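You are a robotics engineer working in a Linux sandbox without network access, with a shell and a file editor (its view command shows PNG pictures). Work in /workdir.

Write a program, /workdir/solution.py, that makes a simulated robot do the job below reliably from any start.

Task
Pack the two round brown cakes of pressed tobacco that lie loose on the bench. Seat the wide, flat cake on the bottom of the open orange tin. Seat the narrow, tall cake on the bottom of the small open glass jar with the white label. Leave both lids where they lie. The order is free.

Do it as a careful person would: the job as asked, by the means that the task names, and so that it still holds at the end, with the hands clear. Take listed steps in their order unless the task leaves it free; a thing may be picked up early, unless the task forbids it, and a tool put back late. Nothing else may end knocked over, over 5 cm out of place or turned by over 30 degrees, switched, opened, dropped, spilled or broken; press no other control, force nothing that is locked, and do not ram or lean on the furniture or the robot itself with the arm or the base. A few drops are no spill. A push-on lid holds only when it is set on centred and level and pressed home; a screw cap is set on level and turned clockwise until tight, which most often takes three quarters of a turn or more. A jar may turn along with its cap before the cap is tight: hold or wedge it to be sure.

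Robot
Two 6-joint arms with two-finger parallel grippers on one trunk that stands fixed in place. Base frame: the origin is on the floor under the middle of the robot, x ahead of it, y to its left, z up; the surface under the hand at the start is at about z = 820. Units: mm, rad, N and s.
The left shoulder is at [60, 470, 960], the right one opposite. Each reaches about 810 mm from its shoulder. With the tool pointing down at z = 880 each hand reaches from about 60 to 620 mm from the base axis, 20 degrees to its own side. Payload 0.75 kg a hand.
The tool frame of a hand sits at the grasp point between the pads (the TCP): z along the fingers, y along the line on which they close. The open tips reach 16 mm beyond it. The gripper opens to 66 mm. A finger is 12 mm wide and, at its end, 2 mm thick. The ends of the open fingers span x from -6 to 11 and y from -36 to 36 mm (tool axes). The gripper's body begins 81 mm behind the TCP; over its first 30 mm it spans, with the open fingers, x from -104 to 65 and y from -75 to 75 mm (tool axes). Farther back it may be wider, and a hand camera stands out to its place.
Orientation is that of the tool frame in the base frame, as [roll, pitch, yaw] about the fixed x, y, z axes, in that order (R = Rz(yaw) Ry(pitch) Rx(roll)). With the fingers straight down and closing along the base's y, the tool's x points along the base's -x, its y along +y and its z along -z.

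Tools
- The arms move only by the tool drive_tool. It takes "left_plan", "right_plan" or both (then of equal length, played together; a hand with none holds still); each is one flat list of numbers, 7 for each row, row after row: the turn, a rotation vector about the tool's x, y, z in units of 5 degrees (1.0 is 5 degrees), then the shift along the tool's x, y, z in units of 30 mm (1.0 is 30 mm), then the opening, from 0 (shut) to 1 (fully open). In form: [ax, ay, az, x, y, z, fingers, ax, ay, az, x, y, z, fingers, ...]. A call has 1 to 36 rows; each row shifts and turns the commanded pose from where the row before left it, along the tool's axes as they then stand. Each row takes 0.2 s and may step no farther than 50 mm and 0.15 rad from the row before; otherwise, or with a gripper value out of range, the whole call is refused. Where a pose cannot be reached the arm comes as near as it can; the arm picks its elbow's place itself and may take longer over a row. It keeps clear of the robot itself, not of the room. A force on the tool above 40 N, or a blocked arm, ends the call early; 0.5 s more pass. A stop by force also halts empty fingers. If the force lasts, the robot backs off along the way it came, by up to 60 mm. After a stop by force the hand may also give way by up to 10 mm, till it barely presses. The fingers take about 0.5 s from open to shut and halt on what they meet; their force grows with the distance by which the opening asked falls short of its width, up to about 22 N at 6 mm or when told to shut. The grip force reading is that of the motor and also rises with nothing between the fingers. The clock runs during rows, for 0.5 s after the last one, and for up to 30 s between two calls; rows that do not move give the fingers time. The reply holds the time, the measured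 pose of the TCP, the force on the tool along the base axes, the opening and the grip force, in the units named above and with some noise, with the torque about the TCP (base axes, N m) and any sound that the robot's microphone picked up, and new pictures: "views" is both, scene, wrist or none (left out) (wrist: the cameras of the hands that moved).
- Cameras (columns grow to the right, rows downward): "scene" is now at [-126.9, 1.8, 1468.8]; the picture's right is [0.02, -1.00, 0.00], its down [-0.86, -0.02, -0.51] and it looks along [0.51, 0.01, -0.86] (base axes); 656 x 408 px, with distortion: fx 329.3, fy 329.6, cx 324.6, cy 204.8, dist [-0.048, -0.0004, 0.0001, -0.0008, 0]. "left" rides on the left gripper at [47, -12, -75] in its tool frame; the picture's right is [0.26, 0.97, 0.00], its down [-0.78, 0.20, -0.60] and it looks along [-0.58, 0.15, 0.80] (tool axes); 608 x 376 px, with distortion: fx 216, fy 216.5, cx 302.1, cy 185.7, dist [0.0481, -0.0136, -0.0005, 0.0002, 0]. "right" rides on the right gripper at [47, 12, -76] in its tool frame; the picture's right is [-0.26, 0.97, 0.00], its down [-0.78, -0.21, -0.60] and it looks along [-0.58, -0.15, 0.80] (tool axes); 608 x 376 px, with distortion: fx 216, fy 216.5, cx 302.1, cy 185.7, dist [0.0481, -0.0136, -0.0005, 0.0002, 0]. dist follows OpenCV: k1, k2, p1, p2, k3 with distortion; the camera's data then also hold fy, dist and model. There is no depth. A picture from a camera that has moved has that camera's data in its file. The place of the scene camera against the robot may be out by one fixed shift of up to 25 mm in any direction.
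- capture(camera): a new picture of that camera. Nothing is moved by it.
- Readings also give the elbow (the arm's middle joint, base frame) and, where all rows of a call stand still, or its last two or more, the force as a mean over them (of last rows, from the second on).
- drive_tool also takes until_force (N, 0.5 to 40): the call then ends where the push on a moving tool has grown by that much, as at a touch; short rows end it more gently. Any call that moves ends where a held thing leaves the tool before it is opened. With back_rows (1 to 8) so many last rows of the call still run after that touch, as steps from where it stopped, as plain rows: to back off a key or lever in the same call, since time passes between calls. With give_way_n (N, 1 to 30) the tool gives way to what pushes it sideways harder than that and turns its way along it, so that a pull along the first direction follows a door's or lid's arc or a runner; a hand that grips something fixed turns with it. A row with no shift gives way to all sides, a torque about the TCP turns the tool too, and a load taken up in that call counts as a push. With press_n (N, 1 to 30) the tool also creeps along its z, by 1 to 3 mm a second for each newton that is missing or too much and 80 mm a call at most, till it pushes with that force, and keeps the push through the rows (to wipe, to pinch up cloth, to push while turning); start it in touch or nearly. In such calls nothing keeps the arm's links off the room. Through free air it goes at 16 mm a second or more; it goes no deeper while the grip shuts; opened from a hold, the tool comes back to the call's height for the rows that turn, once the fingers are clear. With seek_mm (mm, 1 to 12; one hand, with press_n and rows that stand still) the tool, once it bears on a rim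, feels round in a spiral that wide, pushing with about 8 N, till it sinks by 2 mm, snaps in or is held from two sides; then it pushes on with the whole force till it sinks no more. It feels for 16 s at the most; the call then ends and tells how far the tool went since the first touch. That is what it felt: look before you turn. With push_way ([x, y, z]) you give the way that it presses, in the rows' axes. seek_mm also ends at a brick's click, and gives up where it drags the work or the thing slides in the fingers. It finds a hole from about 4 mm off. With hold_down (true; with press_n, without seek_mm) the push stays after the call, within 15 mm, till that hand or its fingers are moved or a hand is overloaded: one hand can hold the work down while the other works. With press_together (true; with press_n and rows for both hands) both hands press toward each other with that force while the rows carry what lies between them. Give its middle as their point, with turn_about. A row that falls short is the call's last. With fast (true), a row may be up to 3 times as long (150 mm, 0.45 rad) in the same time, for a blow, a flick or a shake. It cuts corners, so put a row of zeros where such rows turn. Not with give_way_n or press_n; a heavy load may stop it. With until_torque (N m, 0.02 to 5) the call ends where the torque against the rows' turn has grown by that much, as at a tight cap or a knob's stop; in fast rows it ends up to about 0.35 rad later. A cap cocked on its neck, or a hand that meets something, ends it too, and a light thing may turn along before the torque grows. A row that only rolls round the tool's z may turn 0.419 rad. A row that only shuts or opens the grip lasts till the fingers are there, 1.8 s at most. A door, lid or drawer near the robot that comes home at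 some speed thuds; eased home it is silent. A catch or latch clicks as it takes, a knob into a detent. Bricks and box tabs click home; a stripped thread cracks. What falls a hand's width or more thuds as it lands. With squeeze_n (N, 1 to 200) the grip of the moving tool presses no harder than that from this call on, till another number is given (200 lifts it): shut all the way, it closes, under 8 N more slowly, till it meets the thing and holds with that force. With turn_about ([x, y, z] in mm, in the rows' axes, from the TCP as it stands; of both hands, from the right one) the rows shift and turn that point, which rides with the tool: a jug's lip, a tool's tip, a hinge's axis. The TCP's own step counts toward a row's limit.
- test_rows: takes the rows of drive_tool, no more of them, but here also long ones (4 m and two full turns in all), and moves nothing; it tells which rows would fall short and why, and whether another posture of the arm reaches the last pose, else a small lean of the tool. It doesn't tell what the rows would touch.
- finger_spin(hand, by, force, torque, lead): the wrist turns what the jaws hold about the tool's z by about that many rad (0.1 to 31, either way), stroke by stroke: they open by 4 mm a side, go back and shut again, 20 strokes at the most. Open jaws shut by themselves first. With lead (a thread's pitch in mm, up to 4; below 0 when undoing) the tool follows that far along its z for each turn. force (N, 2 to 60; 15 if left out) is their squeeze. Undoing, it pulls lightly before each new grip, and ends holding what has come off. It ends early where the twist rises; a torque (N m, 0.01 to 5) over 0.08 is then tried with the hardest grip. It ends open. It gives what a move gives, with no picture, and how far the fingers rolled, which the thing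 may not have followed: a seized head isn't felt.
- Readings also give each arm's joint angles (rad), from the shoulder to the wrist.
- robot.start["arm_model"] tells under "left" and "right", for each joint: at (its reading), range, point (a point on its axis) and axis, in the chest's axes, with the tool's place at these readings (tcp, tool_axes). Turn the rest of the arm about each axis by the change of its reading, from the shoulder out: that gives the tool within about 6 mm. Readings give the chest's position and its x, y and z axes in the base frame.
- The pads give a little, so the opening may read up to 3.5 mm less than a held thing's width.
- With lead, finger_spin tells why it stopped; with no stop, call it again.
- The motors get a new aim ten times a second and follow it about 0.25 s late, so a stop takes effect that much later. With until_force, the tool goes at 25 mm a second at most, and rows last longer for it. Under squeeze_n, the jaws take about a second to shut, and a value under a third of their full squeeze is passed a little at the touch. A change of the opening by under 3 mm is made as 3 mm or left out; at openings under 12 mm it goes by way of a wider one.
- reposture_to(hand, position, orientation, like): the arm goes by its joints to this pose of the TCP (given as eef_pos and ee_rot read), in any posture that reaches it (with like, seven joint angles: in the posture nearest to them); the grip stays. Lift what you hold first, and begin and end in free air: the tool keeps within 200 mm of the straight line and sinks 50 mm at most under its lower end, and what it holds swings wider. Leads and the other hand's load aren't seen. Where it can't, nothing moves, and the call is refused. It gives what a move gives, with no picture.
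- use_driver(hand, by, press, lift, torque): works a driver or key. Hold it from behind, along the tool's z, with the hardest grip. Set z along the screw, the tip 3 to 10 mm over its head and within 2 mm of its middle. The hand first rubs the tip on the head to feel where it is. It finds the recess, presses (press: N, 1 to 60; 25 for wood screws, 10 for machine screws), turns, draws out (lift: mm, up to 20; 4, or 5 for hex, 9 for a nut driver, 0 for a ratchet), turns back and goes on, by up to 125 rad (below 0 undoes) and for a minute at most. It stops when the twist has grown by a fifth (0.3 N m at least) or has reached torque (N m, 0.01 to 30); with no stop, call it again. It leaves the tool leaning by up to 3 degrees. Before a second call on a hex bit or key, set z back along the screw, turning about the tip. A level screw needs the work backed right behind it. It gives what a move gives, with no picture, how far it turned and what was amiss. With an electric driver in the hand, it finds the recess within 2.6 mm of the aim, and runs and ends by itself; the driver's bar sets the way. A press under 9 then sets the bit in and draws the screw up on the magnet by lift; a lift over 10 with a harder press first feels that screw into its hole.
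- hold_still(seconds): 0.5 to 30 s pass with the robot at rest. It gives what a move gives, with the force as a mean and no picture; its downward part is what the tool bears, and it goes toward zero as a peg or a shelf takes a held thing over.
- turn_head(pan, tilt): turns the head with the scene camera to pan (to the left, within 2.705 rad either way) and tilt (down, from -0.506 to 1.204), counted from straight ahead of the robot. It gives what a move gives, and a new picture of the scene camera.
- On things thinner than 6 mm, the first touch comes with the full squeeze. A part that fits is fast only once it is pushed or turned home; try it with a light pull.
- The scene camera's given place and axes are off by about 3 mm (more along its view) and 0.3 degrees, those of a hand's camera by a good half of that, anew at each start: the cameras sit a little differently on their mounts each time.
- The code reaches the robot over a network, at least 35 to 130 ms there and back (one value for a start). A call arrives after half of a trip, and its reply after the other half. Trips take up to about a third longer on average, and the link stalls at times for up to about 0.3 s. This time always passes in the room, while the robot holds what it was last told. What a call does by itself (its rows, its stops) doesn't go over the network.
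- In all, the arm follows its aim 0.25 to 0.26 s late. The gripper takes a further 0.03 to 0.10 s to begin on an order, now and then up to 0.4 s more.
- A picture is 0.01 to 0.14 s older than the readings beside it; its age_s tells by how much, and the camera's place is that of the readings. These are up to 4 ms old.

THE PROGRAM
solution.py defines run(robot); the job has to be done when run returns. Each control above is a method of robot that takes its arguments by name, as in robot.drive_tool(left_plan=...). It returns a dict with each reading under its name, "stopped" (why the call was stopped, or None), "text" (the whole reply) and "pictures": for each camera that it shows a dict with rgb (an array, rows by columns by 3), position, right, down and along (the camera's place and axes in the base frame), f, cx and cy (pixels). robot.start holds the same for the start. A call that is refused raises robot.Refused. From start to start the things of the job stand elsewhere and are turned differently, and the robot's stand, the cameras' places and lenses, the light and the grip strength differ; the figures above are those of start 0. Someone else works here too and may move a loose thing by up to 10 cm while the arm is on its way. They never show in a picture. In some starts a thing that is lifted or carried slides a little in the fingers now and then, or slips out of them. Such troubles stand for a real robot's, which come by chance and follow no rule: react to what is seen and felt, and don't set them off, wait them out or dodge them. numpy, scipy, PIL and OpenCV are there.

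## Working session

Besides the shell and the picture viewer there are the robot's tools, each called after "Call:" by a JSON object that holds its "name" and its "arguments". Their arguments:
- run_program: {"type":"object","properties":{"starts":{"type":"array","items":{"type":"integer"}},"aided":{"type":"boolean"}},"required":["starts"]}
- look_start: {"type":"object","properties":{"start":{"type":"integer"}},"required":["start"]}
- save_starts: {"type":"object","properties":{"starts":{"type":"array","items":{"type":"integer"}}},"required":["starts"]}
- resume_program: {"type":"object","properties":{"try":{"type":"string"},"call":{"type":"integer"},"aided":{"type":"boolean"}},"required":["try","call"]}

Start 0 reads:
time_s: 0.0
left_eef_pos: [327.8, 134.2, 1058.2]
left_ee_rot: [3.133, -0.007, 3.14]
left_wrist_force: [0.0, 0.0, -0.4]
left_torque: [0.1, 0.0, -0.03]
left_grip_width: 66.0
left_gripper_force: 0.1
left_joint angles: [0.897, 0.253, 0.0, 1.244, 0.0, 1.656, 0.894]
left_elbow: [143.0, 365.9, 1236.0]
right_eef_pos: [330.1, -127.5, 1015.4]
right_ee_rot: [-3.131, -0.007, -3.14]
right_wrist_force: [0.2, 0.7, -0.5]
right_torque: [0.05, -0.02, -0.04]
right_grip_width: 66.0
right_gripper_force: 0.0
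right_joint angles: [0.902, 0.278, 0.0, 1.351, 0.0, 1.527, 0.901]
right_elbow: [146.1, -359.9, 1232.1]
chest position: [0.2, 0.0, 960.0]
chest axes: [[1.0, 0.0, 0.0], [0.0, 1.0, 0.0], [0.0, 0.0, 1.0]]
head pan, tilt: [0.023, 1.037]
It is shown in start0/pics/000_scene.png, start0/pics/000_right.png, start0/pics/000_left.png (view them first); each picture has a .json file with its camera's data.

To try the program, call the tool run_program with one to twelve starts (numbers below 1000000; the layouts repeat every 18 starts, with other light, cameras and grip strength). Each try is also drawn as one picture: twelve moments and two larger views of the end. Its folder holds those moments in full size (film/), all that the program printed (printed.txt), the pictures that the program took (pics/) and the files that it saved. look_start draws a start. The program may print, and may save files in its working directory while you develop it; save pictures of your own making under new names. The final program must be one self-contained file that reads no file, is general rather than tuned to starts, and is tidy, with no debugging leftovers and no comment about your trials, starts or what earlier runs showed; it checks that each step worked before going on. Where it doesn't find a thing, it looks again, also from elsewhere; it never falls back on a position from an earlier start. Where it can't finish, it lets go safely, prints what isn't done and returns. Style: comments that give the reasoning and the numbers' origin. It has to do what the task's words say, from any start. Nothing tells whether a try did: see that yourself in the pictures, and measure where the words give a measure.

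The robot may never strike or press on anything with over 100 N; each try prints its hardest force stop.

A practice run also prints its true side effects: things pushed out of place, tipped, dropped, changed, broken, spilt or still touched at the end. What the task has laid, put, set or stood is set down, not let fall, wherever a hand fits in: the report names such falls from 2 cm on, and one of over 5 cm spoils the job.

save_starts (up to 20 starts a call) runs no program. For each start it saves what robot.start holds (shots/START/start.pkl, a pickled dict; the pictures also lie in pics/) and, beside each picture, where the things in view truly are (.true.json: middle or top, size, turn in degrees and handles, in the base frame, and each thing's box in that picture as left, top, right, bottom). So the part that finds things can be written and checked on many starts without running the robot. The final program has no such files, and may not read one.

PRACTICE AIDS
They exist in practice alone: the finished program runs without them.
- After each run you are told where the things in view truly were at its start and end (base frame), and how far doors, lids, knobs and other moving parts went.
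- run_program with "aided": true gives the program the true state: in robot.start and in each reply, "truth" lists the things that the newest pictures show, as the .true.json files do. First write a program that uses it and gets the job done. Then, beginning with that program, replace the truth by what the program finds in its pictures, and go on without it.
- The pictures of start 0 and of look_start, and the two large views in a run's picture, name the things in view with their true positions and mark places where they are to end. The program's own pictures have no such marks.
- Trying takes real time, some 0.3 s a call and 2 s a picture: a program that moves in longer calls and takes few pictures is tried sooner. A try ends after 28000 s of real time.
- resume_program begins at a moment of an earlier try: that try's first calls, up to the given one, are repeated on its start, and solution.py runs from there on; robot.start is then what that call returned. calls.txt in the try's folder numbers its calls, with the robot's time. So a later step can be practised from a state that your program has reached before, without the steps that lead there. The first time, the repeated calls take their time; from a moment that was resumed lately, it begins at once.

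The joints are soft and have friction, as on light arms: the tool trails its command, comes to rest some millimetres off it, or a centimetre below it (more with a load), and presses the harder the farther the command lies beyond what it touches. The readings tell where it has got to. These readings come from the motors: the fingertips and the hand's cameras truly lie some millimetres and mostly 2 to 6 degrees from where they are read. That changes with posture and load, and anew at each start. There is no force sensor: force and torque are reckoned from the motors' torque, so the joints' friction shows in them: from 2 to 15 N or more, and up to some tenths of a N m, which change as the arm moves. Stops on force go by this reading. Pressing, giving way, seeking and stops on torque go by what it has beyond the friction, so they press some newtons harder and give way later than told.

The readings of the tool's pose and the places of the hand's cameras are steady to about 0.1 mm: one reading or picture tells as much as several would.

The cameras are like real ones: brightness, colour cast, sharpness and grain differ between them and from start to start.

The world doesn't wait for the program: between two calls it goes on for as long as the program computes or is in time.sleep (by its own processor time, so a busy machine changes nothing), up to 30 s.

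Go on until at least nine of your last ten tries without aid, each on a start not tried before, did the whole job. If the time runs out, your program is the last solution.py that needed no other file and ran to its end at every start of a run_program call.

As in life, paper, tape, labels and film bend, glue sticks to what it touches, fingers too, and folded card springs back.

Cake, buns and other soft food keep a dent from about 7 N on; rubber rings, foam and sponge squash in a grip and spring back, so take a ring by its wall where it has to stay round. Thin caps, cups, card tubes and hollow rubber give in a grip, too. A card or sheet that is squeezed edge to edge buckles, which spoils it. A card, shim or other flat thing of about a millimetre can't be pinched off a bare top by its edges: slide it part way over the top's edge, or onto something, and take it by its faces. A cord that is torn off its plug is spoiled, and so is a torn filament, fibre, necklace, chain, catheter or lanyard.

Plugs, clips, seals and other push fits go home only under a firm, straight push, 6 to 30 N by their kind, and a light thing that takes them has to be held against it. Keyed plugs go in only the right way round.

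```bash
cd /workdir; ls -laR . | head -50; cat start0/pics/*.json; nproc; python3 -c "import cv2, scipy, numpy; print(cv2.__version__, scipy.__version__, numpy.__version__)"
```

```text
.:
total 16
drwxr-xr-x  4 agent agent 4096 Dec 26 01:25 .
drwxr-xr-x 22 root  root  4096 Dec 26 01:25 ..
drwxr-xr-x  2 agent agent 4096 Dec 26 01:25 pics
drwxr-xr-x  3 agent agent 4096 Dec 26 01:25 start0

./pics:
total 8
drwxr-xr-x 2 agent agent 4096 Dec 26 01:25 .
drwxr-xr-x 4 agent agent 4096 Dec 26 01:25 ..

./start0:
total 12
drwxr-xr-x 3 agent agent 4096 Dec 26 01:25 .
drwxr-xr-x 4 agent agent 4096 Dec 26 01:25 ..
drwxr-xr-x 2 agent agent 4096 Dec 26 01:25 pics

./start0/pics:
total 1040
drwxr-xr-x 2 agent agent   4096 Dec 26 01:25 .
drwxr-xr-x 3 agent agent   4096 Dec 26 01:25 ..
-rw-r--r-- 1 agent agent    274 Jan  1  1970 000_left.json
-rw-r--r-- 1 agent agent 357160 Jan  1  1970 000_left.png
-rw-r--r-- 1 agent agent    277 Jan  1  1970 000_right.json
-rw-r--r-- 1 agent agent 287669 Jan  1  1970 000_right.png
-rw-r--r-- 1 agent agent    274 Jan  1  1970 000_scene.json
-rw-r--r-- 1 agent agent 390873 Jan  1  1970 000_scene.png
{"position": [282.3, 121.4, 1133.8], "right": [-0.2547, 0.967, 0.0106], "down": [0.7792, 0.1989, 0.5943], "along": [0.5725, 0.1596, -0.8042], "f": 216.0, "cx": 302.1, "cy": 185.7, "fy": 216.5, "dist": [0.0481, -0.0136, -0.0005, 0.0002, 0], "model": "radial", "age_s": 0.021}{"position": [282.3, -114.5, 1091.4], "right": [0.2536, 0.9673, -0.012], "down": [0.7801, -0.1972, 0.5938], "along": [0.5719, -0.1599, -0.8046], "f": 216.0, "cx": 302.1, "cy": 185.7, "fy": 216.5, "dist": [0.0481, -0.0136, -0.0005, 0.0002, 0], "model": "radial", "age_s": 0.024}{"position": [-126.9, 1.8, 1468.8], "right": [0.0222, -0.9998, 0.0], "down": [-0.8603, -0.0191, -0.5095], "along":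 [0.5093, 0.0113, -0.8605], "f": 329.3, "cx": 324.6, "cy": 204.8, "fy": 329.6, "dist": [-0.048, -0.0004, 0.0001, -0.0008, 0], "model": "radial", "age_s": 0.037}2
4.12.0 1.16.1 2.3.5
```

View /workdir/start0/pics/000_scene.png

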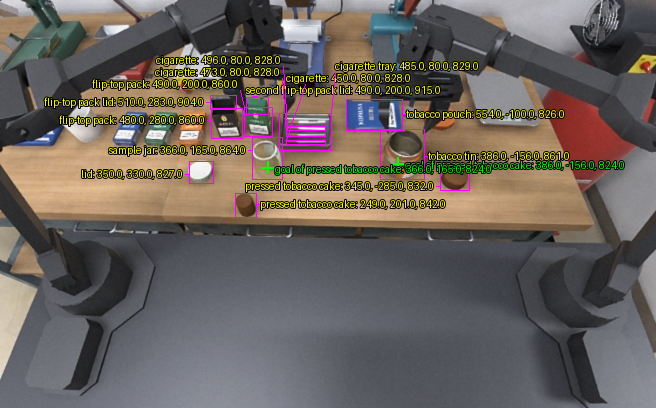

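View /workdir/start0/pics/000_right.png

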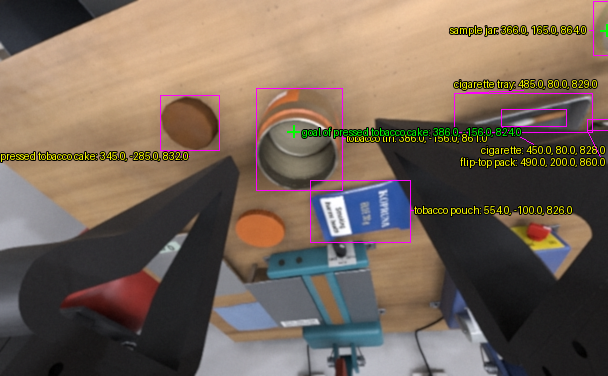

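View /workdir/start0/pics/000_left.png

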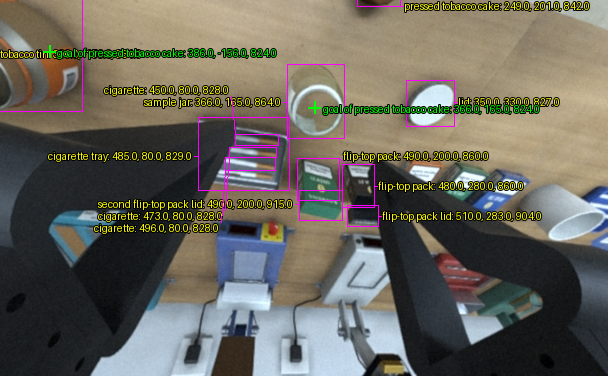

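Call:
{"name": "save_starts", "arguments": {"starts": [0,1,2,3,4,5,6,7,8,9,10,11,12,13,14,15,16,17]}}

```text
shots/0: start.pkl, pics/000_scene.true.json, pics/000_right.true.json, pics/000_left.true.json
shots/1: start.pkl, pics/000_scene.true.json, pics/000_right.true.json, pics/000_left.true.json
shots/2: start.pkl, pics/000_scene.true.json, pics/000_right.true.json, pics/000_left.true.json
shots/3: start.pkl, pics/000_scene.true.json, pics/000_right.true.json, pics/000_left.true.json
shots/4: start.pkl, pics/000_scene.true.json, pics/000_right.true.json, pics/000_left.true.json
shots/5: start.pkl, pics/000_scene.true.json, pics/000_right.true.json, pics/000_left.true.json
shots/6: start.pkl, pics/000_scene.true.json, pics/000_right.true.json, pics/000_left.true.json
shots/7: start.pkl, pics/000_scene.true.json, pics/000_right.true.json, pics/000_left.true.json
shots/8: start.pkl, pics/000_scene.true.json, pics/000_right.true.json, pics/000_left.true.json
shots/9: start.pkl, pics/000_scene.true.json, pics/000_right.true.json, pics/000_left.true.json
shots/10: start.pkl, pics/000_scene.true.json, pics/000_right.true.json, pics/000_left.true.json
shots/11: start.pkl, pics/000_scene.true.json, pics/000_right.true.json, pics/000_left.true.json
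shots/12: start.pkl, pics/000_scene.true.json, pics/000_right.true.json, pics/000_left.true.json
shots/13: start.pkl, pics/000_scene.true.json, pics/000_right.true.json, pics/000_left.true.json
shots/14: start.pkl, pics/000_scene.true.json, pics/000_right.true.json, pics/000_left.true.json
shots/15: start.pkl, pics/000_scene.true.json, pics/000_right.true.json, pics/000_left.true.json
shots/16: start.pkl, pics/000_scene.true.json, pics/000_right.true.json, pics/000_left.true.json
shots/17: start.pkl, pics/000_scene.true.json, pics/000_right.true.json, pics/000_left.true.json
```

```bash
cd /workdir; ls -R shots/0; cat shots/0/pics/000_scene.true.json; echo; python3 -c "
import pickle
d=pickle.load(open('shots/0/start.pkl','rb'))
def show(d,ind=0):
    for k,v in d.items():
        if isinstance(v,dict):
            print(' '*ind,k); show(v,ind+2)
        elif hasattr(v,'shape'): print(' '*ind,k,v.shape,v.dtype)
        else: print(' '*ind,k,repr(v))
show(d)
"
```

```text
shots/0:
pics
start.pkl

shots/0/pics:
000_left.json
000_left.png
000_left.true.json
000_right.json
000_right.png
000_right.true.json
000_scene.json
000_scene.png
000_scene.true.json
{"time_s": 0.0, "things": [{"name": "pressed tobacco cake", "centre": [345.0, -285.0, 832.0], "size": [60.0, 60.0, 24.0], "yaw": 77.0, "tilt": 0, "foot_top_z": [820.0, 844.0], "box": [440, 165, 469, 190]}, {"name": "tin open", "top": [386.0, -156.0, 824.0], "size": [64.0, 64.0], "yaw": 45.0}, {"name": "pressed tobacco cake", "centre": [249.0, 201.0, 842.0], "size": [38.0, 38.0, 45.0], "yaw": -89.0, "tilt": 0, "foot_top_z": [820.0, 865.0], "box": [235, 193, 256, 217]}, {"name": "jar", "top": [366.0, 165.0, 824.0], "size": [45.0, 45.0], "yaw": 41.0}, {"name": "tobacco tin", "centre": [386.0, -156.0, 861.0], "size": [92.0, 92.0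, 83.0], "yaw": 45.0, "tilt": 0, "foot_top_z": [820.0, 903.0], "box": [380, 129, 424, 179]}, {"name": "sample jar", "centre": [366.0, 165.0, 864.0], "size": [66.0, 66.0, 88.0], "yaw": 41.0, "tilt": 0, "foot_top_z": [820.0, 908.0], "box": [252, 137, 282, 179]}, {"name": "second flip-top pack lid", "centre": [490.0, 200.0, 915.0], "handles": [[479.0, 202.0, 914.0]], "moves": "turns", "axis": [0.14, 0.99, 0.0], "pivot": [501.0, 198.0, 900.0], "now": -0.0, "shut_open": [0.0, 130.0], "box": [246, 97, 268, 114]}, {"name": "cigarette", "centre": [450.0, 80.0, 828.0], "size": [100.0, 9.0, 8.0], "yaw": -89.0, "tilt": 0, "foot_top_z": [824.0, 832.0], "box": [286, 140, 325, 144]}, {"name": "flip-top pack", "centre": [490.0, 200.0, 860.0], "size": [56.0, 23.0, 80.0], "yaw": -98.0, "tilt": 0, "foot_top_z": [820.0, 900.0], "box": [244, 107, 272, 136]}, {"name": "cigarette", "centre": [473.0, 80.0, 828.0], "size": [100.0, 9.0, 8.0], "yaw": -88.0, "tilt": 0, "foot_top_z": [824.0, 832.0], "box": [286, 133, 325, 136]}, {"name": "flip-top pack lid", "centre": [510.0, 283.0, 904.0], "handles": [[514.0, 283.0, 915.0]], "moves": "turns", "axis": [-0.09, 1.0, 0.0], "pivot": [491.0, 281.0, 900.0], "now": 115.0, "shut_open": [0.0, 130.0], "box": [210, 95, 236, 109]}, {"name": "cigarette tray", "centre": [485.0, 80.0, 829.0], "size": [130.0, 110.0, 18.0], "yaw": -90.0, "tilt": 0, "foot_top_z": [820.0, 838.0], "box": [279, 113, 331, 150]}, {"name": "cigarette", "centre": [496.0, 80.0, 828.0], "size": [100.0, 9.0, 8.0], "yaw": -91.0, "tilt": 0, "foot_top_z": [824.0, 832.0], "box": [287, 126, 325, 130]}, {"name": "flip-top pack", "centre": [480.0, 280.0, 860.0], "size": [56.0, 23.0, 80.0], "yaw": -85.0, "tilt": 0, "foot_top_z": [820.0, 900.0], "box": [211, 108, 242, 138]}, {"name": "tobacco pouch",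 "centre": [554.0, -100.0, 826.0], "corners": [[609.0, -174.0, 829.0], [609.0, -26.0, 829.0], [499.0, -26.0, 830.0], [499.0, -174.0, 830.0]], "top_z": 832.0, "box": [346, 99, 402, 130]}, {"name": "lid", "centre": [350.0, 330.0, 827.0], "size": [56.0, 56.0, 15.0], "yaw": -90.0, "tilt": 0, "foot_top_z": [820.0, 835.0], "box": [189, 161, 213, 183]}]}
 stopped None
 text 'time_s: 0.0\nleft_eef_pos: [327.8, 134.2, 1058.2]\nleft_ee_rot: [3.133, -0.007, 3.14]\nleft_wrist_force: [0.0, 0.0, -0.4]\nleft_torque: [0.1, 0.0, -0.03]\nleft_grip_width: 66.0\nleft_gripper_force: 0.1\nleft_joint angles: [0.897, 0.253, 0.0, 1.244, 0.0, 1.656, 0.894]\nleft_elbow: [143.0, 365.9, 1236.0]\nright_eef_pos: [330.1, -127.5, 1015.4]\nright_ee_rot: [-3.131, -0.007, -3.14]\nright_wrist_force: [0.2, 0.7, -0.5]\nright_torque: [0.05, -0.02, -0.04]\nright_grip_width: 66.0\nright_gripper_force: 0.0\nright_joint angles: [0.902, 0.278, 0.0, 1.351, 0.0, 1.527, 0.901]\nright_elbow: [146.1, -359.9, 1232.1]\nchest position: [0.2, 0.0, 960.0]\nchest axes: [[1.0, 0.0, 0.0], [0.0, 1.0, 0.0], [0.0, 0.0, 1.0]]\nhead pan, tilt: [0.023, 1.037]'
 time_s 0.0
 left_eef_pos [327.8, 134.2, 1058.2]
 left_ee_rot [3.133, -0.007, 3.14]
 left_wrist_force [0.0, 0.0, -0.4]
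 left_torque [0.1, 0.0, -0.03]
 left_grip_width 66.0
 left_gripper_force 0.1
 left_joint angles [0.897, 0.253, 0.0, 1.244, 0.0, 1.656, 0.894]
 left_elbow [143.0, 365.9, 1236.0]
 right_eef_pos [330.1, -127.5, 1015.4]
 right_ee_rot [-3.131, -0.007, -3.14]
 right_wrist_force [0.2, 0.7, -0.5]
 right_torque [0.05, -0.02, -0.04]
 right_grip_width 66.0
 right_gripper_force 0.0
 right_joint angles [0.902, 0.278, 0.0, 1.351, 0.0, 1.527, 0.901]
 right_elbow [146.1, -359.9, 1232.1]
 chest position [0.2, 0.0, 960.0]
 chest axes [[1.0, 0.0, 0.0], [0.0, 1.0, 0.0], [0.0, 0.0, 1.0]]
 head pan, tilt [0.023, 1.037]
 pictures
   scene
     position (3,) float64
     right (3,) float64
     down (3,) float64
     along (3,) float64
     f 329.3
     cx 324.6
     cy 204.8
     fy 329.6
     dist (5,) float64
     model 'radial'
     age_s 0.037
     rgb (408, 656, 3) uint8
   right
     position (3,) float64
     right (3,) float64
     down (3,) float64
     along (3,) float64
     f 216.0
     cx 302.1
     cy 185.7
     fy 216.5
     dist (5,) float64
     model 'radial'
     age_s 0.024
     rgb (376, 608, 3) uint8
   left
     position (3,) float64
     right (3,) float64
     down (3,) float64
     along (3,) float64
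     f 216.0
     cx 302.1
     cy 185.7
     fy 216.5
     dist (5,) float64
     model 'radial'
     age_s 0.021
     rgb (376, 608, 3) uint8
 arm_model
   left
     at [0.8971, 0.25272, 0.00017, 1.24407, 0.00052, 1.65702, 0.89431]
     range [[-3.05433, 3.05433], [-1.81514, 1.22173], [0.0, 0.0], [0.03491, 3.10669], [-3.05433, 3.05433], [-1.8326, 2.19911], [-3.05433, 3.05433]]
     point [[60.0, 470.0, -48.0], [60.0, 470.0, 0.0], [60.0, 470.0, 0.0], [142.8, 366.3, 275.6], [267.2, 210.5, 290.4], [329.4, 132.5, 297.8], [328.6, 133.5, 193.0]]
     axis [[0.0, 0.0, -1.0], [0.7815, 0.6239, 0.0], [0.0, 0.0, 0.0], [0.7815, 0.6239, 0.0], [-0.6222, 0.7794, -0.074], [0.7815, 0.6239, -0.0006], [0.008, -0.0092, 0.9999]]
     slides [False, False, False, False, False, False, False]
     tcp [327.9, 134.3, 98.1]
     tool_axes [[-1.0, 0.0021, 0.0072], [0.0021, 1.0, 0.0091], [-0.0072, 0.0092, -0.9999]]
   right
     at [0.90303, 0.27751, 0.0, 1.35019, 0.0, 1.52769, 0.90042]
     range [[-3.05433, 3.05433], [-1.81514, 1.22173], [0.0, 0.0], [0.03491, 3.10669], [-3.05433, 3.05433], [-1.8326, 2.19911], [-3.05433, 3.05433]]
     point [[60.0, -470.0, -48.1], [60.0, -470.0, 0.0], [60.0, -470.0, 0.0], [146.4, -360.5, 272.2], [270.0, -203.7, 260.8], [331.8, -125.3, 255.1], [330.9, -126.4, 150.4]]
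     axis [[0.0, 0.0, 1.0], [-0.7852, 0.6192, 0.0], [0.0, 0.0, 0.0], [-0.7852, 0.6192, 0.0], [0.6182, 0.7839, -0.0569], [-0.7852, 0.6192, 0.0], [-0.0086, -0.0109, -0.9999]]
     slides [False, False, False, False, False, False, False]
     tcp [330.2, -127.5, 55.4]
     tool_axes [[-1.0, -0.0018, 0.0078], [-0.0019, 0.9999, -0.0108], [-0.0078, -0.0109, -0.9999]]
```

```bash
cd /workdir; python3 -c "
import json,pickle
for s in range(18):
    d=pickle.load(open(f'shots/{s}/start.pkl','rb'))
    print('---',s,d['left_eef_pos'],d['right_eef_pos'],d['head pan, tilt'],d['pictures']['scene']['position'],d['pictures']['scene']['f'],d['pictures']['left']['f'], d['chest position'])
    seen={}
    for c in ['scene','left','right']:
        for t in json.load(open(f'shots/{s}/pics/000_{c}.true.json'))['things']:
            if 'cigar' in t['name'] or 'flip' in t['name']: continue
            k=(t['name'],str(t.get('centre',t.get('top'))),str(t.get('size')),str(t.get('foot_top_z')))
            seen.setdefault(k,[]).append(c[0])
    for k,v in seen.items(): print('  ',*k,''.join(v))
"
python3 -c "
import cv2,numpy as np
for j in range(3):
    ims=[cv2.imread(f'/workdir/shots/{s}/pics/000_scene.png') for s in range(6*j,6*j+6)]
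    cv2.imwrite(f'/tmp/m{j}.png',np.vstack([np.hstack(ims[i:i+2]) for i in (0,2,4)]))
"
```

```text
--- 0 [327.8, 134.2, 1058.2] [330.1, -127.5, 1015.4] [0.023, 1.037] [-126.9    1.8 1468.8] 329.3 216.0 [0.2, 0.0, 960.0]
   pressed tobacco cake [345.0, -285.0, 832.0] [60.0, 60.0, 24.0] [820.0, 844.0] slr
   tin open [386.0, -156.0, 824.0] [64.0, 64.0] None slr
   pressed tobacco cake [249.0, 201.0, 842.0] [38.0, 38.0, 45.0] [820.0, 865.0] slr
   jar [366.0, 165.0, 824.0] [45.0, 45.0] None slr
   tobacco tin [386.0, -156.0, 861.0] [92.0, 92.0, 83.0] [820.0, 903.0] slr
   sample jar [366.0, 165.0, 864.0] [66.0, 66.0, 88.0] [820.0, 908.0] slr
   tobacco pouch [554.0, -100.0, 826.0] None None slr
   lid [350.0, 330.0, 827.0] [56.0, 56.0, 15.0] [820.0, 835.0] slr
--- 1 [325.9, 137.7, 1016.1] [376.4, -182.1, 1016.2] [-0.016, 0.983] [-1.2240e+02 -1.3000e+00  1.4733e+03] 314.8 216.0 [0.2, 0.1, 959.9]
   pressed tobacco cake [363.0, -272.0, 832.0] [60.0, 60.0, 24.0] [820.0, 844.0] slr
   tin open [439.0, -150.0, 824.0] [64.0, 64.0] None slr
   pressed tobacco cake [405.0, 218.0, 842.0] [38.0, 38.0, 45.0] [820.0, 865.0] slr
   jar [299.0, 172.0, 824.0] [45.0, 45.0] None slr
   sample jar [299.0, 172.0, 864.0] [66.0, 66.0, 88.0] [820.0, 908.0] slr
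   tobacco tin [439.0, -150.0, 861.0] [92.0, 92.0, 83.0] [820.0, 903.0] slr
   lid [345.0, 330.0, 827.0] [56.0, 56.0, 15.0] [820.0, 835.0] slr
   lid [550.0, -280.0, 827.0] [87.0, 86.0, 15.0] [820.0, 835.0] slr
--- 2 [344.7, 81.7, 1014.7] [349.4, -230.1, 1061.9] [-0.41, 1.141] [-142.3  -28.2 1460.8] 313.8 216.0 [0.1, 0.0, 960.0]
   pressed tobacco cake [351.0, -346.0, 832.0] [60.0, 60.0, 24.0] [820.0, 844.0] slr
   pressed tobacco cake [258.0, 170.0, 842.0] [38.0, 38.0, 45.0] [820.0, 865.0] slr
   jar [358.0, 20.0, 824.0] [45.0, 45.0] None slr
   sample jar [358.0, 20.0, 864.0] [66.0, 66.0, 88.0] [820.0, 908.0] slr
   tobacco tin [290.0, -110.0, 861.0] [92.0, 92.0, 83.0] [820.0, 903.0] slr
   lid [372.0, 280.0, 827.0] [56.0, 56.0, 15.0] [820.0, 835.0] slr
   lid [550.0, -330.0, 827.0] [87.0, 86.0, 15.0] [820.0, 835.0] slr
--- 3 [262.5, 124.8, 1071.3] [329.6, -129.8, 1015.2] [0.084, 0.925] [-118.2    7.5 1478.1] 358.4 216.0 [-0.1, -0.1, 959.9]
   pressed tobacco cake [279.0, -196.0, 832.0] [60.0, 60.0, 24.0] [820.0, 844.0] slr
   tin open [264.0, -19.0, 824.0] [64.0, 64.0] None slr
   pressed tobacco cake [273.0, 162.0, 842.0] [38.0, 38.0, 45.0] [820.0, 865.0] slr
   jar [355.0, 187.0, 824.0] [45.0, 45.0] None slr
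   tobacco tin [264.0, -19.0, 861.0] [92.0, 92.0, 83.0] [820.0, 903.0] slr
   sample jar [355.0, 187.0, 864.0] [66.0, 66.0, 88.0] [820.0, 908.0] slr
   tobacco pouch [554.0, -100.0, 826.0] None None slr
   lid [332.0, 330.0, 827.0] [56.0, 56.0, 15.0] [820.0, 835.0] slr
   lid [550.0, -280.0, 827.0] [87.0, 86.0, 15.0] [820.0, 835.0] slr
--- 4 [276.9, 87.0, 1086.0] [311.2, -169.4, 1074.5] [-0.066, 0.934] [-118.6   -5.9 1477.5] 363.5 216.0 [0.1, -0.1, 960.0]
   pressed tobacco cake [420.0, -277.0, 832.0] [60.0, 60.0, 24.0] [820.0, 844.0] slr
   pressed tobacco cake [305.0, 120.0, 842.0] [38.0, 38.0, 45.0] [820.0, 865.0] slr
   jar [397.0, 138.0, 824.0] [45.0, 45.0] None slr
   sample jar [397.0, 138.0, 864.0] [66.0, 66.0, 88.0] [820.0, 908.0] slr
   tobacco tin [406.0, -38.0, 861.0] [92.0, 92.0, 83.0] [820.0, 903.0] slr
   tobacco pouch [604.0, -100.0, 826.0] None None slr
   lid [600.0, -280.0, 827.0] [87.0, 86.0, 15.0] [820.0, 835.0] slr
   lid [470.0, 361.0, 827.0] [56.0, 56.0, 15.0] [820.0, 835.0] slr
   pouch sealer timer dial [668.0, -150.0, 845.0] None None slr
   stationery drawer [467.0, -298.0, 702.0] None None slr
--- 5 [333.9, 118.3, 1040.1] [262.7, -122.7, 1081.4] [-0.024, 0.895] [-115.6   -2.2 1480.9] 288.4 216.0 [0.0, -0.1, 960.0]
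   pressed tobacco cake [373.0, -298.0, 832.0] [60.0, 60.0, 24.0] [820.0, 844.0] slr
   tin open [381.0, -122.0, 824.0] [64.0, 64.0] None slr
   pressed tobacco cake [257.0, 140.0, 842.0] [38.0, 38.0, 45.0] [820.0, 865.0] slr
   jar [359.0, 226.0, 824.0] [45.0, 45.0] None slr
   sample jar [359.0, 226.0, 864.0] [66.0, 66.0, 88.0] [820.0, 908.0] slr
   tobacco tin [381.0, -122.0, 861.0] [92.0, 92.0, 83.0] [820.0, 903.0] slr
   lid [381.0, 330.0, 827.0] [56.0, 56.0, 15.0] [820.0, 835.0] slr
--- 6 [342.7, 88.7, 1014.3] [316.7, -159.4, 1040.7] [-0.082, 0.803] [-109.5   -8.  1489.5] 319.6 216.0 [0.1, -0.1, 959.9]
   pressed tobacco cake [482.0, -304.0, 832.0] [60.0, 60.0, 24.0] [820.0, 844.0] slr
   pressed tobacco cake [299.0, 306.0, 842.0] [38.0, 38.0, 45.0] [820.0, 865.0] slr
   jar [317.0, 38.0, 824.0] [45.0, 45.0] None slr
   sample jar [317.0, 38.0, 864.0] [66.0, 66.0, 88.0] [820.0, 908.0] slr
   tobacco tin [473.0, -167.0, 861.0] [92.0, 92.0, 83.0] [820.0, 903.0] slr
   lid [470.0, 318.0, 827.0] [56.0, 56.0, 15.0] [820.0, 835.0] slr
   pouch drawer [467.0, 117.0, 702.0] None None slr
--- 7 [289.9, 19.7, 1064.8] [326.1, -262.3, 1097.3] [0.016, 0.831] [-111.     1.6 1487. ] 334.9 216.0 [-0.0, 0.1, 959.9]
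   pressed tobacco cake [301.0, -355.0, 832.0] [60.0, 60.0, 24.0] [820.0, 844.0] slr
   tin open [440.0, -207.0, 824.0] [64.0, 64.0] None slr
   pressed tobacco cake [346.0, 99.0, 842.0] [38.0, 38.0, 45.0] [820.0, 865.0] slr
   jar [265.0, -27.0, 824.0] [45.0, 45.0] None slr
   sample jar [265.0, -27.0, 864.0] [66.0, 66.0, 88.0] [820.0, 908.0] slr
   tobacco tin [440.0, -207.0, 861.0] [92.0, 92.0, 83.0] [820.0, 903.0] slr
   lid [550.0, -330.0, 827.0] [87.0, 86.0, 15.0] [820.0, 835.0] slr
--- 8 [333.3, 120.1, 1014.9] [265.7, -116.5, 1066.3] [-0.255, 0.981] [-125.   -21.3 1473.3] 353.6 216.0 [0.0, -0.0, 959.9]
   pressed tobacco cake [276.0, -274.0, 832.0] [60.0, 60.0, 24.0] [820.0, 844.0] slr
   pressed tobacco cake [269.0, 64.0, 842.0] [38.0, 38.0, 45.0] [820.0, 865.0] slr
   jar [383.0, 129.0, 824.0] [45.0, 45.0] None slr
   sample jar [383.0, 129.0, 864.0] [66.0, 66.0, 88.0] [820.0, 908.0] slr
   tobacco tin [373.0, -32.0, 861.0] [92.0, 92.0, 83.0] [820.0, 903.0] slr
   lid [370.0, 280.0, 827.0] [56.0, 56.0, 15.0] [820.0, 835.0] slr
   pouch drawer [417.0, 117.0, 702.0] None None slr
--- 9 [321.2, 150.4, 1067.2] [277.0, -85.6, 1079.8] [-0.134, 0.831] [-111.9  -12.8 1486.9] 335.4 216.0 [-0.1, 0.1, 960.0]
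   pressed tobacco cake [304.0, -240.0, 832.0] [60.0, 60.0, 24.0] [820.0, 844.0] slr
   pressed tobacco cake [274.0, 323.0, 842.0] [38.0, 38.0, 45.0] [820.0, 865.0] slr
   jar [292.0, 105.0, 824.0] [45.0, 45.0] None slr
   sample jar [292.0, 105.0, 864.0] [66.0, 66.0, 88.0] [820.0, 908.0] slr
   tobacco tin [416.0, -76.0, 861.0] [92.0, 92.0, 83.0] [820.0, 903.0] slr
   lid [341.0, 380.0, 827.0] [56.0, 56.0, 15.0] [820.0, 835.0] slr
   tobacco pouch [554.0, -50.0, 826.0] None None slr
--- 10 [336.5, 110.1, 1015.1] [314.7, -162.7, 1052.4] [-0.23, 0.78] [-110.3  -22.6 1491.9] 306.6 216.0 [-0.1, 0.1, 960.0]
   pressed tobacco cake [291.0, -238.0, 832.0] [60.0, 60.0, 24.0] [820.0, 844.0] slr
   tin open [428.0, -100.0, 824.0] [64.0, 64.0] None slr
   pressed tobacco cake [335.0, 243.0, 842.0] [38.0, 38.0, 45.0] [820.0, 865.0] slr
   jar [340.0, 65.0, 824.0] [45.0, 45.0] None slr
   sample jar [340.0, 65.0, 864.0] [66.0, 66.0, 88.0] [820.0, 908.0] slr
   tobacco tin [428.0, -100.0, 861.0] [92.0, 92.0, 83.0] [820.0, 903.0] slr
   lid [346.0, 330.0, 827.0] [56.0, 56.0, 15.0] [820.0, 835.0] slr
--- 11 [349.0, 59.8, 1014.8] [396.1, -317.6, 1051.5] [-0.129, 1.098] [-132.9   -9.6 1464.1] 332.1 216.0 [-0.1, 0.1, 960.0]
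   pressed tobacco cake [272.0, -311.0, 832.0] [60.0, 60.0, 24.0] [820.0, 844.0] slr
   tin open [335.0, -134.0, 824.0] [64.0, 64.0] None slr
   pressed tobacco cake [367.0, 138.0, 842.0] [38.0, 38.0, 45.0] [820.0, 865.0] slr
   jar [307.0, 37.0, 824.0] [45.0, 45.0] None slr
   sample jar [307.0, 37.0, 864.0] [66.0, 66.0, 88.0] [820.0, 908.0] slr
   tobacco tin [335.0, -134.0, 861.0] [92.0, 92.0, 83.0] [820.0, 903.0] slr
   lid [550.0, -280.0, 827.0] [87.0, 86.0, 15.0] [820.0, 835.0] slr
--- 12 [328.9, 131.0, 1016.0] [311.2, -168.8, 1069.1] [-0.068, 0.913] [-117.    -6.1 1479.4] 293.7 216.0 [-0.1, -0.1, 959.9]
   pressed tobacco cake [431.0, -220.0, 832.0] [60.0, 60.0, 24.0] [820.0, 844.0] slr
   pressed tobacco cake [403.0, 241.0, 842.0] [38.0, 38.0, 45.0] [820.0, 865.0] slr
   jar [371.0, 49.0, 824.0] [45.0, 45.0] None slr
   sample jar [371.0, 49.0, 864.0] [66.0, 66.0, 88.0] [820.0, 908.0] slr
   tobacco tin [411.0, -76.0, 861.0] [92.0, 92.0, 83.0] [820.0, 903.0] slr
   lid [384.0, 330.0, 827.0] [56.0, 56.0, 15.0] [820.0, 835.0] slr
   pouch drawer [467.0, 167.0, 702.0] None None slr
--- 13 [365.5, 204.2, 1038.2] [325.0, -139.4, 1015.8] [0.094, 0.888] [-115.5    8.6 1481.4] 350.7 216.0 [-0.1, 0.1, 960.0]
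   pressed tobacco cake [352.0, -190.0, 832.0] [60.0, 60.0, 24.0] [820.0, 844.0] slr
   tin open [362.0, -20.0, 824.0] [64.0, 64.0] None slr
   pressed tobacco cake [268.0, 206.0, 842.0] [38.0, 38.0, 45.0] [820.0, 865.0] slr
   jar [419.0, 140.0, 824.0] [45.0, 45.0] None slr
   sample jar [419.0, 140.0, 864.0] [66.0, 66.0, 88.0] [820.0, 908.0] slr
   tobacco tin [362.0, -20.0, 861.0] [92.0, 92.0, 83.0] [820.0, 903.0] slr
   lid [420.0, 367.0, 827.0] [56.0, 56.0, 15.0] [820.0, 835.0] slr
   tobacco pouch [554.0, -100.0, 826.0] None None slr
--- 14 [304.6, 181.8, 1100.6] [273.1, -97.6, 1077.3] [-0.035, 1.018] [-125.4   -2.9 1470.3] 316.8 216.0 [0.0, -0.0, 960.0]
   pressed tobacco cake [389.0, -209.0, 832.0] [60.0, 60.0, 24.0] [820.0, 844.0] slr
   tin open [322.0, -8.0, 824.0] [64.0, 64.0] None slr
   pressed tobacco cake [334.0, 234.0, 842.0] [38.0, 38.0, 45.0] [820.0, 865.0] slr
   jar [428.0, 206.0, 824.0] [45.0, 45.0] None slr
   tobacco tin [322.0, -8.0, 861.0] [92.0, 92.0, 83.0] [820.0, 903.0] slr
   sample jar [428.0, 206.0, 864.0] [66.0, 66.0, 88.0] [820.0, 908.0] slr
   lid [420.0, 380.0, 827.0] [56.0, 56.0, 15.0] [820.0, 835.0] slr
   tobacco pouch [554.0, -100.0, 826.0] None None slr
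--- 15 [337.5, 106.9, 1015.9] [266.4, -114.5, 1078.2] [0.215, 0.937] [-120.8   18.8 1477.1] 334.1 216.0 [-0.0, -0.0, 959.8]
   pressed tobacco cake [392.0, -216.0, 832.0] [60.0, 60.0, 24.0] [820.0, 844.0] slr
   tin open [441.0, -100.0, 824.0] [64.0, 64.0] None slr
   pressed tobacco cake [457.0, 195.0, 842.0] [38.0, 38.0, 45.0] [820.0, 865.0] slr
   jar [404.0, 37.0, 824.0] [45.0, 45.0] None slr
   sample jar [404.0, 37.0, 864.0] [66.0, 66.0, 88.0] [820.0, 908.0] slr
   tobacco tin [441.0, -100.0, 861.0] [92.0, 92.0, 83.0] [820.0, 903.0] slr
   lid [387.0, 330.0, 827.0] [56.0, 56.0, 15.0] [820.0, 835.0] slr
--- 16 [320.7, 269.8, 1106.1] [289.5, 3.0, 1041.5] [0.326, 0.85] [-117.4   30.3 1485. ] 292.4 216.0 [0.1, -0.0, 959.9]
   pressed tobacco cake [441.0, -145.0, 832.0] [60.0, 60.0, 24.0] [820.0, 844.0] slr
   tin open [405.0, 31.0, 824.0] [64.0, 64.0] None slr
   pressed tobacco cake [288.0, 401.0, 842.0] [38.0, 38.0, 45.0] [820.0, 865.0] slr
   jar [305.0, 238.0, 824.0] [45.0, 45.0] None slr
   tobacco tin [405.0, 31.0, 861.0] [92.0, 92.0, 83.0] [820.0, 903.0] slr
   sample jar [305.0, 238.0, 864.0] [66.0, 66.0, 88.0] [820.0, 908.0] slr
   lid [420.0, 414.0, 827.0] [56.0, 56.0, 15.0] [820.0, 835.0] slr
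   tobacco pouch [554.0, -50.0, 826.0] None None slr
--- 17 [362.2, 209.7, 1055.1] [343.8, -83.9, 1015.2] [0.225, 1.107] [-134.9   16.5 1463.5] 351.5 216.0 [-0.0, 0.2, 960.0]
   pressed tobacco cake [274.0, -166.0, 832.0] [60.0, 60.0, 24.0] [820.0, 844.0] slr
   tin open [374.0, -44.0, 824.0] [64.0, 64.0] None slr
   pressed tobacco cake [292.0, 162.0, 842.0] [38.0, 38.0, 45.0] [820.0, 865.0] slr
   jar [338.0, 265.0, 824.0] [45.0, 45.0] None slr
   tobacco tin [374.0, -44.0, 861.0] [92.0, 92.0, 83.0] [820.0, 903.0] slr
   sample jar [338.0, 265.0, 864.0] [66.0, 66.0, 88.0] [820.0, 908.0] slr
   lid [420.0, 371.0, 827.0] [56.0, 56.0, 15.0] [820.0, 835.0] slr
   tobacco pouch [554.0, -100.0, 826.0] None None slr
```

View /tmp/m0.png

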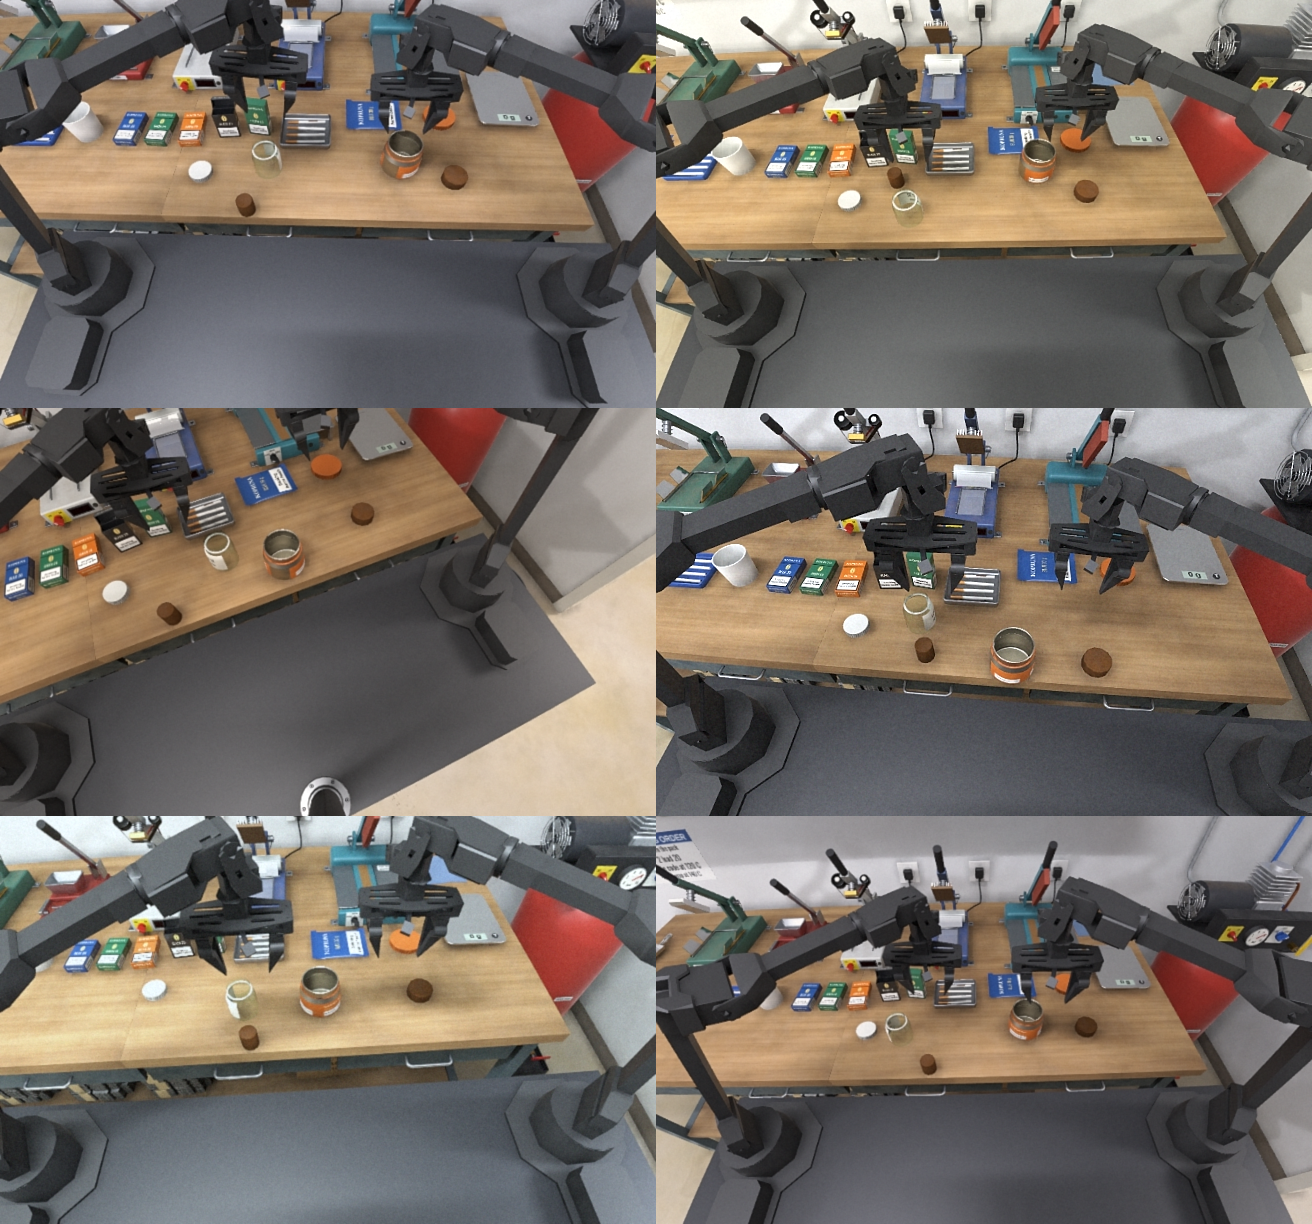

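```bash
cd /workdir; python3 -c "
import cv2,numpy as np
a=cv2.imread('shots/3/pics/000_scene.png')
cv2.imwrite('/tmp/a.png',cv2.resize(a[80:300,180:520],None,fx=4,fy=4,interpolation=cv2.INTER_CUBIC))
ims=[cv2.imread(f'shots/{s}/pics/000_{c}.png') for s in (0,3,4,13) for c in ('left','right')]
cv2.imwrite('/tmp/b.png',np.vstack([np.hstack(ims[i:i+2]) for i in (0,2,4,6)]))
"
```

```text
(no output)
```

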